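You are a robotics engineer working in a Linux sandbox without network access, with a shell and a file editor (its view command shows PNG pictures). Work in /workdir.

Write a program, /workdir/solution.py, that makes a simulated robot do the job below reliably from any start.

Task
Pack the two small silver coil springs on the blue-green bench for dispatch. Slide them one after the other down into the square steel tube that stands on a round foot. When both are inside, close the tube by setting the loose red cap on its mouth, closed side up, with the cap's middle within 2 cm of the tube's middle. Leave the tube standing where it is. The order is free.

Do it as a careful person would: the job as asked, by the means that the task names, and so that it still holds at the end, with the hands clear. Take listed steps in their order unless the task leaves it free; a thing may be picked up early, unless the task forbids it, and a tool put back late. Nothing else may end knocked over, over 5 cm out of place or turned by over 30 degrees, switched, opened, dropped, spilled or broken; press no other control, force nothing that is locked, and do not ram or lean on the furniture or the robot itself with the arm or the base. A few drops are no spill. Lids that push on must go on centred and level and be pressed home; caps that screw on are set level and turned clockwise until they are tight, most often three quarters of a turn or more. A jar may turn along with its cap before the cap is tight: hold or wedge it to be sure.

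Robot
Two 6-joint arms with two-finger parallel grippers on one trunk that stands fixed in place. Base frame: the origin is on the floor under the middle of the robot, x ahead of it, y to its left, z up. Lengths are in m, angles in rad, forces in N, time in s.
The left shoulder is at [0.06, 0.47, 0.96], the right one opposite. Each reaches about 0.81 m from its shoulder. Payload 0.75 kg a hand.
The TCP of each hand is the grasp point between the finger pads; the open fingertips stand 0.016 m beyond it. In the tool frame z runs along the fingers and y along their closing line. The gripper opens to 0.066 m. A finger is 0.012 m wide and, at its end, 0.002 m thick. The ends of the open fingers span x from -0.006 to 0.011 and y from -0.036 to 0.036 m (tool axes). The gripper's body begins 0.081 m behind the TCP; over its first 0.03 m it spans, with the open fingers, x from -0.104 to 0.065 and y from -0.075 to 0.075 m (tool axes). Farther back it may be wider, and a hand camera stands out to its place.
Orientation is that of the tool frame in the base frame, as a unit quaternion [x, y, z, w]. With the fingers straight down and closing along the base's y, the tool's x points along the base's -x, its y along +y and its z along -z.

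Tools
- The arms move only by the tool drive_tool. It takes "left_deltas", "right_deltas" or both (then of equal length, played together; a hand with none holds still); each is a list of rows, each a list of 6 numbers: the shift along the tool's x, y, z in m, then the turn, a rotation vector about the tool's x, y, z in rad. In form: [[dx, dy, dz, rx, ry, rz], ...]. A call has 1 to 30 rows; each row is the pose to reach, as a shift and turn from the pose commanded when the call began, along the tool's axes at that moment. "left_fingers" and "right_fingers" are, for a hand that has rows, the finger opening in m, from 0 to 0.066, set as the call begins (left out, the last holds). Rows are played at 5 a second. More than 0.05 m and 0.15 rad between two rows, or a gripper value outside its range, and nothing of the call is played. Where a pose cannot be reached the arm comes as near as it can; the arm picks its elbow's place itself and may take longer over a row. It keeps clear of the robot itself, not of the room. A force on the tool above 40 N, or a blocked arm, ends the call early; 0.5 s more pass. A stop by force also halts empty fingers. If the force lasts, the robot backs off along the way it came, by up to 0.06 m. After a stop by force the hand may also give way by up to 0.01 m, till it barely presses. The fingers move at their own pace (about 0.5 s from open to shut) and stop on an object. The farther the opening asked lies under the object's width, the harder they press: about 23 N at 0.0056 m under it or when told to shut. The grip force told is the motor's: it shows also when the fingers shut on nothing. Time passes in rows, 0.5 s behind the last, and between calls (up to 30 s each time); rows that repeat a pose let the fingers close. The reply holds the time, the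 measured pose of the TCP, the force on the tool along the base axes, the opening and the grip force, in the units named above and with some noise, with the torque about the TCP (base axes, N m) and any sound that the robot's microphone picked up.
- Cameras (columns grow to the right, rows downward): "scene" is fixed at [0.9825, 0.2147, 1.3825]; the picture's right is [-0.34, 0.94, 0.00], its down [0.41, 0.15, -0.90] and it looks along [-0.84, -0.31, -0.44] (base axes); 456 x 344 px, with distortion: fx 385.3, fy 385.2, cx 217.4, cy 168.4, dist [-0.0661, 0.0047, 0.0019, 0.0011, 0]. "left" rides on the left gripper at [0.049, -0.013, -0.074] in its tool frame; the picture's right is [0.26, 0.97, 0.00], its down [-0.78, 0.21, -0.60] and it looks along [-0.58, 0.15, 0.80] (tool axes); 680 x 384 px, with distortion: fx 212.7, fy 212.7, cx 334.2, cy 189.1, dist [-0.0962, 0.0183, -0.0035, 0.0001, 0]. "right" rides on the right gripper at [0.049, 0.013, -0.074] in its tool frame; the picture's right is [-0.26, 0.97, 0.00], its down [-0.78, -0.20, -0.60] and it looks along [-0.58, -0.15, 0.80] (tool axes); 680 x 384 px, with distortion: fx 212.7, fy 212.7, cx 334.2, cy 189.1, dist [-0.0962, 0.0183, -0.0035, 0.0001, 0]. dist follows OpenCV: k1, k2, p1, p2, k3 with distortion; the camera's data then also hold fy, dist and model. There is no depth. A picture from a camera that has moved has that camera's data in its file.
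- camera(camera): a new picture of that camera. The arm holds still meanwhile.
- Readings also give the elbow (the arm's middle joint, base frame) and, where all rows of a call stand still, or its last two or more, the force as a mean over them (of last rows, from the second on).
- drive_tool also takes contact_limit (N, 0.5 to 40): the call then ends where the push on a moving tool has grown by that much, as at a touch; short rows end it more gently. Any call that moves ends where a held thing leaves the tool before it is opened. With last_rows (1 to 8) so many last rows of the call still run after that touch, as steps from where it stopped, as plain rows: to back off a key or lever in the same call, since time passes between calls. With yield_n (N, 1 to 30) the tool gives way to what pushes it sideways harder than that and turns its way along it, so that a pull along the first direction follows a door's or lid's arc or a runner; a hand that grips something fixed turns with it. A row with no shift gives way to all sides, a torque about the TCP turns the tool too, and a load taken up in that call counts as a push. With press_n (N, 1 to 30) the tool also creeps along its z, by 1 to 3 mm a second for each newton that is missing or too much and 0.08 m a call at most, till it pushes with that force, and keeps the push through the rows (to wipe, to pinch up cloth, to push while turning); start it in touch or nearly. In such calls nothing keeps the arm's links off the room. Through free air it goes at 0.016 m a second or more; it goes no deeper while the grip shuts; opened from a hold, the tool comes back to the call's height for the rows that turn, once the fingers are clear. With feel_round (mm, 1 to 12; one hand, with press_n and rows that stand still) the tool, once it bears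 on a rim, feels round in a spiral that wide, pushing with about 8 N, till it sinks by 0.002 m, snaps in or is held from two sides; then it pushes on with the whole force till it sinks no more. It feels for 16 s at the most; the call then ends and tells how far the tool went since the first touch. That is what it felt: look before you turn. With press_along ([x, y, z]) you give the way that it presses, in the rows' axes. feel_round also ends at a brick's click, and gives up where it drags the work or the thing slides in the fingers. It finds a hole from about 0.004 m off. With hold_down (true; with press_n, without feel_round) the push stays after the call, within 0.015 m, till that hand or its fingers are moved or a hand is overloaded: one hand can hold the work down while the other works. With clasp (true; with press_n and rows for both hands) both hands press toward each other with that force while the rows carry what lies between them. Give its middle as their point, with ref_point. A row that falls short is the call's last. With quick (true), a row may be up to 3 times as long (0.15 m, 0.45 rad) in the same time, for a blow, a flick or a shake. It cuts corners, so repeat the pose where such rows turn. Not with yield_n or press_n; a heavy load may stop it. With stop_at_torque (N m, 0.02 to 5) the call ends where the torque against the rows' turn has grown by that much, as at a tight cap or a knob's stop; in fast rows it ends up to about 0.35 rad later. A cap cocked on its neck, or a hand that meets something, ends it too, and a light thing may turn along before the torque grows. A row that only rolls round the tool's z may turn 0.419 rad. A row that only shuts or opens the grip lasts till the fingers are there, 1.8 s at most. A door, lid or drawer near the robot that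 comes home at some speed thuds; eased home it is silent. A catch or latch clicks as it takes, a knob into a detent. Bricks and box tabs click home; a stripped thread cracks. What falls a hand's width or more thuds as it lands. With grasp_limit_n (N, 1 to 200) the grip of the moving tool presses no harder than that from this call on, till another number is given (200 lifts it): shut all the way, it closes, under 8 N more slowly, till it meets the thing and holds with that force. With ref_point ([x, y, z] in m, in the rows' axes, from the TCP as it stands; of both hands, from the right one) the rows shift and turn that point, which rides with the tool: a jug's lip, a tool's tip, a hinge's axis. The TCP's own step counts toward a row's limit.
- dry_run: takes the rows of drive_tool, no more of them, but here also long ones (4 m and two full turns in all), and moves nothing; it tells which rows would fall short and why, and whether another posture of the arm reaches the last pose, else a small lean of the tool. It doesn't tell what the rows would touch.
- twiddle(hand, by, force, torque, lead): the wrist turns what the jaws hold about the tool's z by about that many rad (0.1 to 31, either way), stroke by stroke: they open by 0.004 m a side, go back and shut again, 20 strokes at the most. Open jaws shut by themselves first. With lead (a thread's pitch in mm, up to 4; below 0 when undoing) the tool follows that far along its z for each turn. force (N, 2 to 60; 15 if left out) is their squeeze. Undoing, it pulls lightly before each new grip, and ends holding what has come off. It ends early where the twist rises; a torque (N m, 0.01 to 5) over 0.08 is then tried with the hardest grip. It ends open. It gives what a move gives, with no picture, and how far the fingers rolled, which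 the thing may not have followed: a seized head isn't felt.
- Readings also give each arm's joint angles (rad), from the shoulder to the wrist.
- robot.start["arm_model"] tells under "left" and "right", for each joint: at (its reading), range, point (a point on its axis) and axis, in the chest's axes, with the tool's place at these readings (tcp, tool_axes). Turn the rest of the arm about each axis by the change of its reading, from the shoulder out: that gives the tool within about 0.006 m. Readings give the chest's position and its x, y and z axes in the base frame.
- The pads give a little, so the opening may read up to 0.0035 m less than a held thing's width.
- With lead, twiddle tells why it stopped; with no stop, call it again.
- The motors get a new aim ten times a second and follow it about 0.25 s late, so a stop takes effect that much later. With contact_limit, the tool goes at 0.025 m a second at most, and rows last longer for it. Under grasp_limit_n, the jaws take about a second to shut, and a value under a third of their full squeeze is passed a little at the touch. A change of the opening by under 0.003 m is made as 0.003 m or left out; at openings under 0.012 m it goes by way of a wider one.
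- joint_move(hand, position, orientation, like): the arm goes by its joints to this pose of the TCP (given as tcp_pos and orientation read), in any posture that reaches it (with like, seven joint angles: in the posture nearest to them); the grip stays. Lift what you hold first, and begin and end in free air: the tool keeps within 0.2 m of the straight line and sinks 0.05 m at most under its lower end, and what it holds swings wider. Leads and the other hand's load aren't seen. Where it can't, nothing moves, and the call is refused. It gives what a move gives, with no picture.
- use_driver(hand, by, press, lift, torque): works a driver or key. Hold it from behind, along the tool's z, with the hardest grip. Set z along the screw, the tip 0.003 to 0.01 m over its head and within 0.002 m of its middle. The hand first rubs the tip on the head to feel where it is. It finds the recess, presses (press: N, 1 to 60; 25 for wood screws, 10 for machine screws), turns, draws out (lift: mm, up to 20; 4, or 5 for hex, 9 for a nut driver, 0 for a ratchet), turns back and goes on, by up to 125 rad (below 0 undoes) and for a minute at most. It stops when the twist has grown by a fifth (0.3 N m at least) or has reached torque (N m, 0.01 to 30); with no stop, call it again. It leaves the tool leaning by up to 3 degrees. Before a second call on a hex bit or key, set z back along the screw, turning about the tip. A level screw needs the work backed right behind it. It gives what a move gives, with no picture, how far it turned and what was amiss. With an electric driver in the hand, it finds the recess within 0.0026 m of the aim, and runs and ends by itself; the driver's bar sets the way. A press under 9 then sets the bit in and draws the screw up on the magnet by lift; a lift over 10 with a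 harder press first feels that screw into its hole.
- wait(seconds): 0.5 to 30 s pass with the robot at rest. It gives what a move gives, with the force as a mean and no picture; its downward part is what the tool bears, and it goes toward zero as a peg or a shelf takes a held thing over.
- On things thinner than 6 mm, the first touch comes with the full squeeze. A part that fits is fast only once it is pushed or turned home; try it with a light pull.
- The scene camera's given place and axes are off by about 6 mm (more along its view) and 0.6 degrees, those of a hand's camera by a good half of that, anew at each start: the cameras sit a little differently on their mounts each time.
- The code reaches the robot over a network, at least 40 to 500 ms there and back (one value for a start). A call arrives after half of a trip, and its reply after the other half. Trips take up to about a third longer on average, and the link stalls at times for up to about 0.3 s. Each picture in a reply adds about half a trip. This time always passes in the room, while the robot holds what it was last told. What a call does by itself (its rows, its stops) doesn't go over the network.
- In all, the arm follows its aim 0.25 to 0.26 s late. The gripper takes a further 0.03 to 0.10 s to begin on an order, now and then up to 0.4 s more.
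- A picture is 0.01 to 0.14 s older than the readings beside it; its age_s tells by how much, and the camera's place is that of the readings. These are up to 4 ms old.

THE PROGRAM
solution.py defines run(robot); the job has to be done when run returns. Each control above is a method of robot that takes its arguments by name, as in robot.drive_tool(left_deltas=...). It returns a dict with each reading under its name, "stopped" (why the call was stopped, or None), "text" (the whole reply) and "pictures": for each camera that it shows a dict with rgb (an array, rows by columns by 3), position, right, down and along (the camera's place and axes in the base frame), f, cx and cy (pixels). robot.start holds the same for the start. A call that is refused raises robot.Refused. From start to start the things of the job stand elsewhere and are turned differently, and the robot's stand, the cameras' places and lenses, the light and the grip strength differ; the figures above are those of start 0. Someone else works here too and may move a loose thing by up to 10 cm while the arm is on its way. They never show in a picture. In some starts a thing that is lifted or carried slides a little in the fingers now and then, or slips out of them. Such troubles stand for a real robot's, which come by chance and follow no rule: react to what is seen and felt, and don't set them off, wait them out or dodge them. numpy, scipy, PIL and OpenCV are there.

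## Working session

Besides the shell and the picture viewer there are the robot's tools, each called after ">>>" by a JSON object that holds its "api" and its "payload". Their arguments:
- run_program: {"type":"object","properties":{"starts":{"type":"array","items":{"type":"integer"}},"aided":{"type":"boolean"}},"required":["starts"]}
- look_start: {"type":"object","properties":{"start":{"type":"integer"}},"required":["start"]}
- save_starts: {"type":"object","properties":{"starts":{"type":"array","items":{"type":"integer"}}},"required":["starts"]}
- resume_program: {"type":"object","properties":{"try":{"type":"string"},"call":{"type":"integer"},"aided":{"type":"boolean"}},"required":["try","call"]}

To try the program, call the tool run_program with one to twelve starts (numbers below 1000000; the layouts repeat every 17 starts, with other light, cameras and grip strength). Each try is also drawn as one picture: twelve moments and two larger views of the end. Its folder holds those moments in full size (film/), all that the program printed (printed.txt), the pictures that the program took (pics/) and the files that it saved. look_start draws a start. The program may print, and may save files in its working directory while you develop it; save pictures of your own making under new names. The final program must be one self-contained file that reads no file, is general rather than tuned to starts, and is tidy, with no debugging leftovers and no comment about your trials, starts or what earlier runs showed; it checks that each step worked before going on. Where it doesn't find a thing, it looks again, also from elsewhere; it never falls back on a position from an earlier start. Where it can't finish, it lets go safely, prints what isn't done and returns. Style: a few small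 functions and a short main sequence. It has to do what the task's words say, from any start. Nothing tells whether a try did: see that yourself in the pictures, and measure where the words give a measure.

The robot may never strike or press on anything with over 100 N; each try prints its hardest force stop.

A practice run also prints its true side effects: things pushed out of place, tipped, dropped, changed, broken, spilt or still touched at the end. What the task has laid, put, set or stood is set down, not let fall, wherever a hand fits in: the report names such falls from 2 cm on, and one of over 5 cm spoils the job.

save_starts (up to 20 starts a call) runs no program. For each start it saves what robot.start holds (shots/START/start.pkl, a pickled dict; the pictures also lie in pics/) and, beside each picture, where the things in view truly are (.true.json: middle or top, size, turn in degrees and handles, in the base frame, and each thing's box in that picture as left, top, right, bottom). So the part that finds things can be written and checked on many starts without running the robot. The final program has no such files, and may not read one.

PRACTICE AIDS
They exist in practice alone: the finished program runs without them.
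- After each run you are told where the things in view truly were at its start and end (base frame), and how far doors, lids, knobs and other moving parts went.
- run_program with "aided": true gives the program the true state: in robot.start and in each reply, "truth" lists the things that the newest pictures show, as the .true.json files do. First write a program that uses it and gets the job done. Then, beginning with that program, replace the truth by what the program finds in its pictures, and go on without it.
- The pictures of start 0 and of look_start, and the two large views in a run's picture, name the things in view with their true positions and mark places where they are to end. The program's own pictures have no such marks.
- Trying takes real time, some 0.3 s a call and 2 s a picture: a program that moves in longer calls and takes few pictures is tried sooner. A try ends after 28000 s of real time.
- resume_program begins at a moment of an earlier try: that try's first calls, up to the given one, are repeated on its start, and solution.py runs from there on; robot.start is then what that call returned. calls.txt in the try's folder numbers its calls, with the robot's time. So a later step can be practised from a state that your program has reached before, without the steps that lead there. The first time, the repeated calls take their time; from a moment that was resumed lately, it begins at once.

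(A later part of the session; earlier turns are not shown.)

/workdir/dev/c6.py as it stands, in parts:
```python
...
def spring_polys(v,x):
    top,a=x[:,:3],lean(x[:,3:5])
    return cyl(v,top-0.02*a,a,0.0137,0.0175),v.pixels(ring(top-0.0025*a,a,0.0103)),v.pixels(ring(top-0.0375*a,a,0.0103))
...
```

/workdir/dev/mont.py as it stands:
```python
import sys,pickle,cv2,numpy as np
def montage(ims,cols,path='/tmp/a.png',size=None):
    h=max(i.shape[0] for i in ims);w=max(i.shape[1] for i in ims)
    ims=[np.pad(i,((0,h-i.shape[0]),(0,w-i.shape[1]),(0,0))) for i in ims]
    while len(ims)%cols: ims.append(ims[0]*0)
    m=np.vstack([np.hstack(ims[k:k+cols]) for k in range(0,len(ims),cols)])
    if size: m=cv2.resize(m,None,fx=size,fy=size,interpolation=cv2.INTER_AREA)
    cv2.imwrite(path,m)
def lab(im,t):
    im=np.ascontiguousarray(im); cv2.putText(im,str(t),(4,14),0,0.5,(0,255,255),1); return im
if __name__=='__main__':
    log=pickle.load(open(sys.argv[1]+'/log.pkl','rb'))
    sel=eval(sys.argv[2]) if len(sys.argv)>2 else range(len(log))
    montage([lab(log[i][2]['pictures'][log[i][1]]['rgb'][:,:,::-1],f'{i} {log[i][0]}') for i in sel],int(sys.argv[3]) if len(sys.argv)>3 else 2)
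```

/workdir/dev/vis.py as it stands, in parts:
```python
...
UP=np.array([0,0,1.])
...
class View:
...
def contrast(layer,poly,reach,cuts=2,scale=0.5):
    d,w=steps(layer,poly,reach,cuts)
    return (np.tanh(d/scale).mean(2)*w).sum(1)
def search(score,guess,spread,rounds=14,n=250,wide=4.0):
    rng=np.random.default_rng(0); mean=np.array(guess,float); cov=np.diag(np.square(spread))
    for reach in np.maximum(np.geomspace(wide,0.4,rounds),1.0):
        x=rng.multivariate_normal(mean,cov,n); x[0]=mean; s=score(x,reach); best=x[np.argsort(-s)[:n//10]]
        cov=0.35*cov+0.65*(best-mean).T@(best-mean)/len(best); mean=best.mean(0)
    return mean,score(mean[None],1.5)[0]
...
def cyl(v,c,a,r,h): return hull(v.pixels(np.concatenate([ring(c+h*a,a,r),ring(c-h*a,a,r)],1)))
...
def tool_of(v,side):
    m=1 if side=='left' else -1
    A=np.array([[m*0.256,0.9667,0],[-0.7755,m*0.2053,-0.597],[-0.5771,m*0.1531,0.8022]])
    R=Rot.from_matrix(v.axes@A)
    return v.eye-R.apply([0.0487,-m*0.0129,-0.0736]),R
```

```bash
cd /workdir; python3 - <<'E'
import sys,pickle; sys.path.insert(0,'dev')
from mont import *
ims=[]
for st in (0,6):
    log=pickle.load(open(f'runs/004_start{st}/log.pkl','rb'))
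    print([t for t,c,r in log])
    ims+=[lab(r['pictures'][c]['rgb'][:,:,::-1],f'{st} {c} {t}') for t,c,r in log if t=='survey'][:6:2]
    ims+=[lab(r['pictures'][c]['rgb'][:,:,::-1],f'{st} {c} {t}') for t,c,r in log if t=='s0_t1']
montage(ims,2)
E
python3 -c "
import json;print(json.load(open('/workdir/start0/pics/000_left.json')))"
```

```text
['survey', 'survey', 'survey', 'survey', 'survey', 'survey', 's0_hi', 's0_0.08', 's0_0.04', 's0_at', 's0_shut', 's0_lift', 's0_t0', 's0_t1', 's0_t2', 's0_t2', 's0_t3', 's0_open', 's0_after', 'note', 's1_hi', 's1_0.08', 's1_0.04', 's1_at', 's1_shut', 's1_lift', 's1_t0', 's1_t1', 's1_t2', 's1_t2', 's1_t3', 's1_open', 's1_after', 'note', 'cap_hi', 'cap_0.08', 'cap_0.04', 'cap_at', 'cap_shut', 'cap_lift', 'cap_t0', 'cap_t1', 'cap_t2', 'cap_t2', 'cap_t3', 'cap_open', 'cap_after', 'note', 'end']
['survey', 'survey', 'survey', 'survey', 'survey', 'survey', 's0_hi', 's0_0.08', 's0_0.04', 's0_at', 's0_shut', 's0_lift', 's0_t0', 's0_t1', 's0_t2', 's0_t2', 's0_t3', 's0_open', 's0_after', 'note', 's1_hi', 's1_0.08', 's1_0.04', 's1_at', 's1_shut', 's1_lift', 's1_t0', 's1_t1', 's1_t2', 's1_t2', 's1_t3', 's1_open', 's1_after', 'note', 'cap_hi', 'cap_0.08', 'cap_0.04', 'cap_at', 'cap_shut', 'cap_lift', 'cap_t0', 'cap_t1', 'cap_t2', 'cap_t2', 'cap_t3', 'cap_open', 'cap_after', 'note', 'end']
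{'position': [0.2087, 0.1221, 1.23], 'right': [-0.2539, 0.9671, 0.0119], 'down': [0.7785, 0.197, 0.596], 'along': [0.574, 0.1606, -0.803], 'f': 212.7, 'cx': 334.2, 'cy': 189.1, 'fy': 212.7, 'dist': [-0.0962, 0.0183, -0.0035, 0.0001, 0], 'model': 'radial', 'age_s': 0.088}
```

View /tmp/a.png

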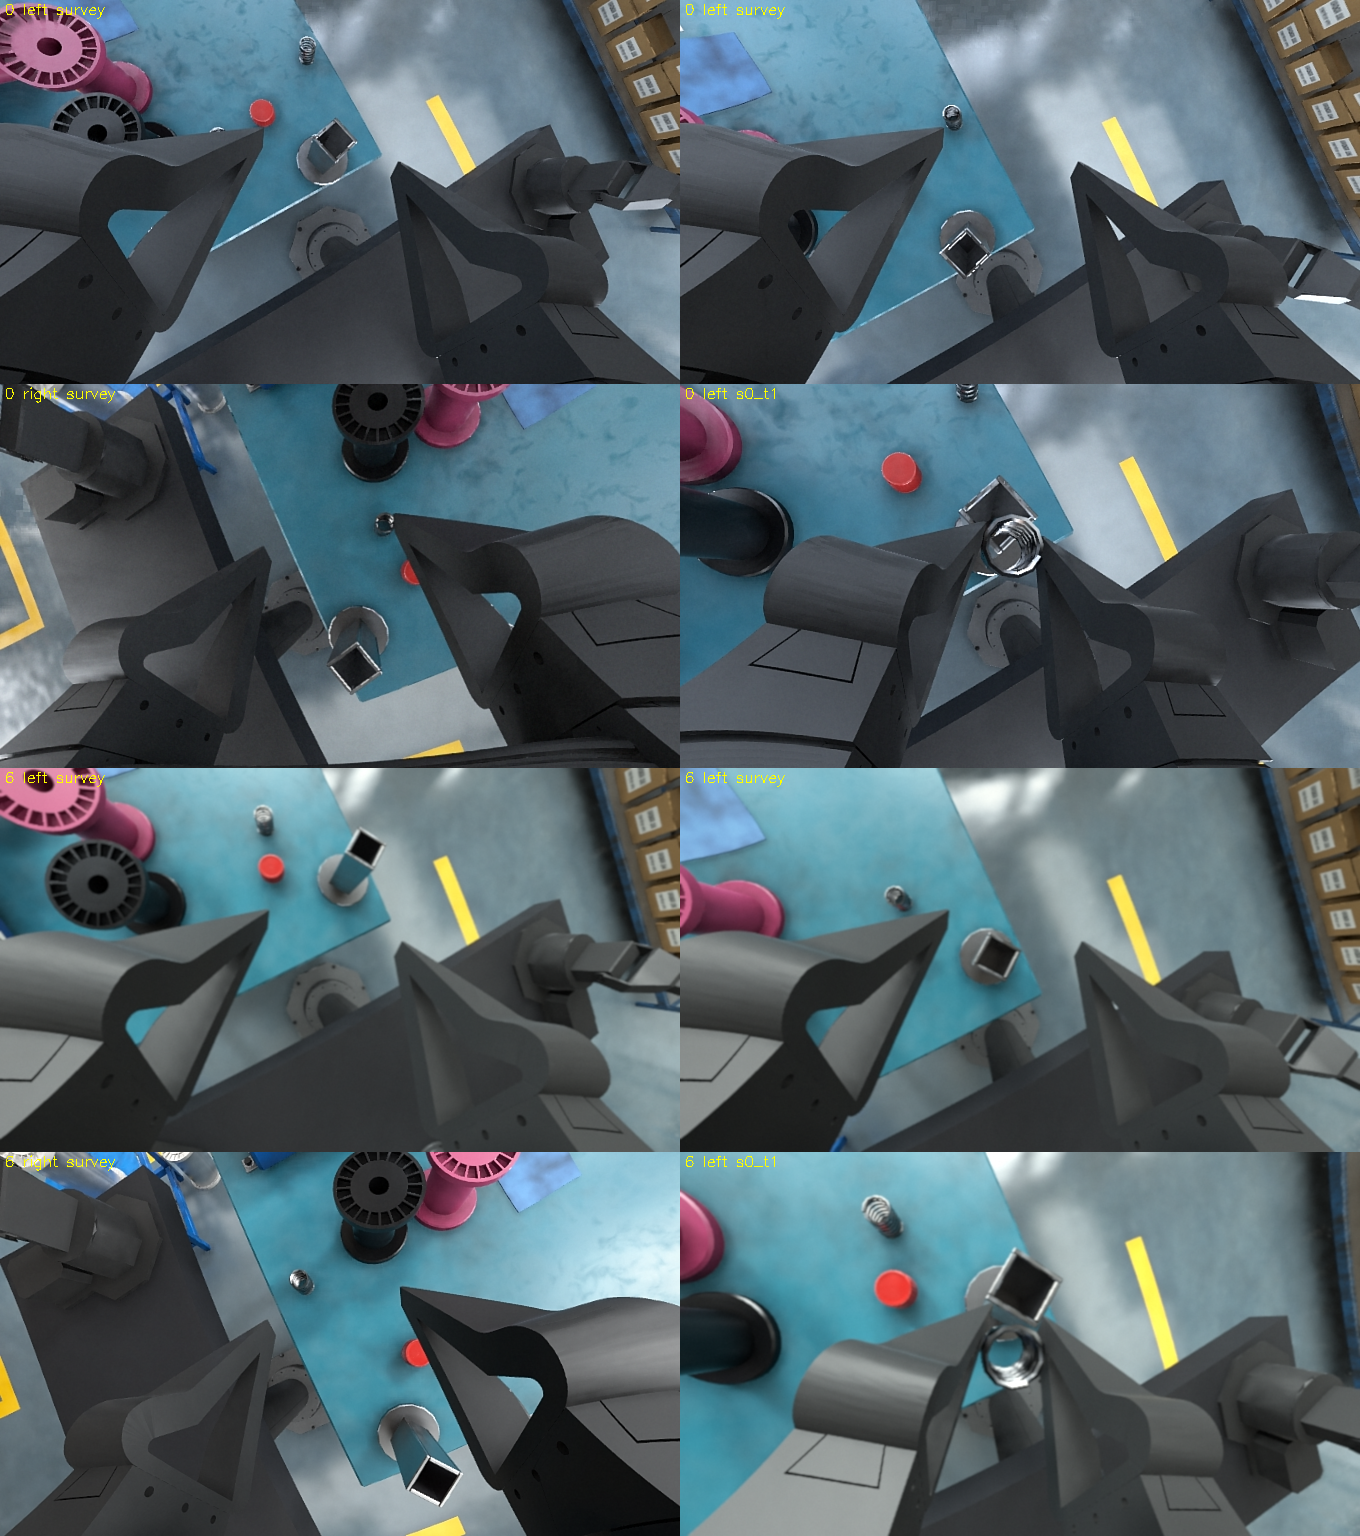

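```bash
cd /workdir; ls runs/004_start14; tail -8 runs/004_start14/calls.txt | cut -c1-400; tail -12 runs/004_start14/printed.txt | cut -c1-300; python3 - <<'E'
import pickle
s=pickle.load(open('shots/0/start.pkl','rb'))
print({k:(v if k not in('pictures','arm_model','text') else '..') for k,v in s.items()})
E
```

```text
calls.txt
film
film.png
pics
printed.txt
solution.py
62 87.2 s camera
63 88.5 s drive_tool
64 88.8 s camera
65 89.9 s drive_tool
66 90.9 s drive_tool
67 91.2 s camera
68 95.1 s drive_tool
69 95.3 s camera
  File "solution.py", line 65, in move
    s.play(poses,**kw)
    ~~~~~~^^^^^^^^^^^^
  File "solution.py", line 57, in play
    s.read(s.robot.drive_tool(**a,**kw)); s.aim=poses[-1]
           ~~~~~~~~~~~~~~~~~~^^^^^^^^^^
           ~~~~~~~~~~~~^^
Refused: row 1 steps farther than a row can; nothing moved
{'stopped': None, 'text': '..', 't': 0.0, 'left_tcp_pos': [0.2577, 0.1352, 1.1565], 'left_orientation': [0.001, 1.0, 0.005, -0.002], 'left_force': [0.0, 0.8, -0.9], 'left_wrist_torque': [-0.06, -0.03, -0.01], 'left_finger_gap': 0.066, 'left_grip_force': 0.1, 'left_joint angles': [1.038, 0.183, 0.0, 1.005, -0.002, 1.965, 1.035], 'left_elbow': [0.117, 0.373, 1.244], 'right_tcp_pos': [0.2616, -0.1251, 1.1567], 'right_orientation': [0.0, 1.0, -0.004, -0.002], 'right_force': [0.3, 0.3, 1.1], 'right_wrist_torque': [-0.01, 0.01, 0.03], 'right_finger_gap': 0.066, 'right_grip_force': 0.0, 'right_joint angles': [1.042, 0.227, 0.0, 0.942, -0.002, 1.983, 1.04], 'right_elbow': [0.1228, -0.362, 1.239], 'chest position': [-0.0001, 0.0001, 0.96], 'chest axes': [[1.0, 0.0, 0.0], [0.0, 1.0, 0.0], [0.0, 0.0, 1.0]], 'pictures': '..', 'arm_model': '..'}
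```

```bash
cd /workdir; ls runs/004_start14/pics | tail -5; python3 - <<'E'
import sys,glob; sys.path.insert(0,'dev')
from mont import *
f=sorted(glob.glob('runs/004_start14/pics/*.png'))[-4:]
montage([lab(cv2.imread(x),x[-14:]) for x in f],2)
E
tail -22 runs/004_start14/calls.txt | tr '\n' ';'; grep -n "line" runs/004_start14/printed.txt | tail -8
```

```text
077_right.png
080_right.json
080_right.png
083_right.json
083_right.png
48 68.8 s camera;49 69.9 s drive_tool;50 70.8 s drive_tool;51 72.8 s drive_tool;52 73.1 s camera;53 75.5 s drive_tool;54 75.7 s camera;55 77.4 s drive_tool;56 77.6 s camera;57 81.2 s drive_tool;58 83.4 s joint_move;59 84.6 s drive_tool;60 84.8 s camera;61 86.9 s drive_tool;62 87.2 s camera;63 88.5 s drive_tool;64 88.8 s camera;65 89.9 s drive_tool;66 90.9 s drive_tool;67 91.2 s camera;68 95.1 s drive_tool;69 95.3 s camera;2:  File "<frozen runpy>", line 203, in _run_module_as_main
3:  File "<frozen runpy>", line 88, in _run_code
6:  File "solution.py", line 101, in run
9:  File "solution.py", line 65, in move
12:  File "solution.py", line 57, in play
```

View /tmp/a.png

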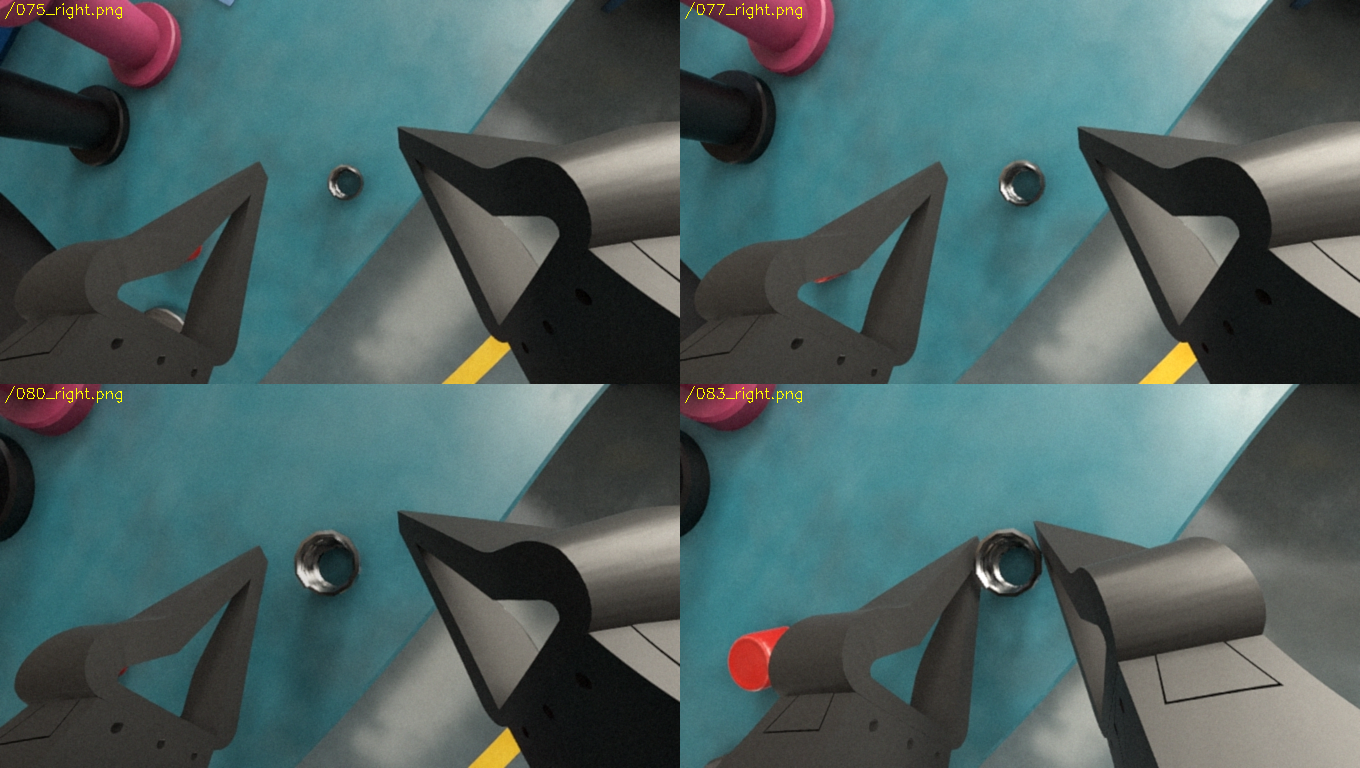

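```bash
cd /workdir; cat > dev/c8.py <<'E'
import sys,pickle,time; sys.path.insert(0,'dev')
from vis import *; from mont import *; from c6 import spring_polys
np.set_printoptions(precision=1,suppress=True,linewidth=200)
def layers(v):
    rgb=cv2.GaussianBlur(v.pic['rgb'].astype(np.float32),(0,0),0.6)
    c=np.clip(rgb[...,1:].mean(2)-rgb[...,0],0,None); ref=np.percentile(c[100:260,260:410],75)
    r=np.clip(rgb[...,0]-rgb[...,1:].mean(2),-999,None)
    return dict(log=v.teal,lin=c/ref),r/100
res={}
for st in (0,3,6,10,13):
    log={t:(c,rep) for t,c,rep in pickle.load(open(f'runs/004_start{st}/log.pkl','rb'))}
    for n in ('s0','s1','cap'):
        out={}
        for t,h in (('0.08',.08),('0.04',.04),('at',0)):
            c,rep=log[n+'_'+t]; v=View(rep['pictures'][c]); tcp,R=tool_of(v,c); L,red=layers(v)
            if n=='cap':
                for k,l in dict(cap=red).items():
                    x,s=max((search(lambda x,r:-contrast(l,cyl(v,x-0.011*UP,UP,0.02,0.011),r,scale=1.0),tcp-h*UP,[.008]*3,16,250,w) for w in(4,8)),key=lambda r:r[1])
                    out.setdefault(k,[]).append(np.r_[x*1000,s*10])
                continue
            for k,l in L.items():
                def score(x,r):
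                    o,t,b=spring_polys(v,x); return contrast(l,o,r)-0.4*contrast(l,t,r,1)-0.6*contrast(l,b,r,1)
                x,s=max((search(score,np.r_[tcp-h*UP,0,0],[.007,.007,.006,.05,.05],16,250,w) for w in(3,6)),key=lambda r:r[1])
                out.setdefault(k,[]).append(np.r_[x[:3]*1000,s*10])
        for k,o in out.items():
            o=np.array(o); print(st,n,k,'z',o[:,2],'score',o[:,3]); res.setdefault(k,[]).append(o[:2,2]-o[2,2])
for k,r in res.items(): print(k,np.median(r,0),np.median(np.abs(r-np.median(r,0)),0)*1.48)
E
python3 dev/c8.py
```

```text
0 s0 log z [885.2 885.8 885.8] score [12.  11.2 10.5]
0 s0 lin z [885.1 885.6 885.7] score [10.5 10.   9.5]
0 s1 log z [887.5 886.8 888.3] score [10.6 10.1  9.9]
0 s1 lin z [888.8 888.5 888.8] score [10.5 10.2  9.7]
0 cap cap z [857.4 859.5 860.9] score [8.4 7.7 7.7]
3 s0 log z [879.3 878.2 879.8] score [10.   9.5  8.7]
3 s0 lin z [880.9 880.4 880.2] score [10.4 10.   8.8]
3 s1 log z [876.3 876.7 879.5] score [9.1 8.6 8.2]
3 s1 lin z [877.8 877.8 879.1] score [9.7 9.2 8.8]
3 cap cap z [868.2 868.8 870.4] score [8.5 8.2 7.6]
6 s0 log z [884.4 885.3 884.9] score [10.2  9.7  7.1]
6 s0 lin z [884.5 885.  888.4] score [9.2 9.1 6.2]
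6 s1 log z [887.2 886.1 885.3] score [9.2 7.9 7.3]
6 s1 lin z [887.2 886.5 885.2] score [9.1 8.3 7.6]
6 cap cap z [860.7 862.1 862.7] score [8.6 8.5 7.3]
10 s0 log z [884.2 883.4 885.5] score [10.1 10.2  9.1]
10 s0 lin z [885.  884.9 885.6] score [12.5 12.3 11.6]
10 s1 log z [881.  881.6 882.7] score [ 9.9 10.2 10.1]
10 s1 lin z [882.3 882.6 882.9] score [11.8 11.7 11.3]
10 cap cap z [859.3 860.8 862.3] score [8.5 8.2 7.8]
13 s0 log z [878.7 881.5 881.6] score [10.1  9.6  8.8]
13 s0 lin z [880.5 882.1 882. ] score [11.6 10.8 10.3]
13 s1 log z [888.8 888.2 888. ] score [9.2 8.7 8.6]
13 s1 lin z [888.6 887.9 888.4] score [11.3 11.1 10.8]
13 cap cap z [863.7 865.5 867.2] score [8.3 7.7 7.1]
log [-0.7 -0.6] [1.3 1.5]
lin [-0.5 -0.3] [1.1 0.6]
cap [-3.  -1.5] [0.7 0.1]
```

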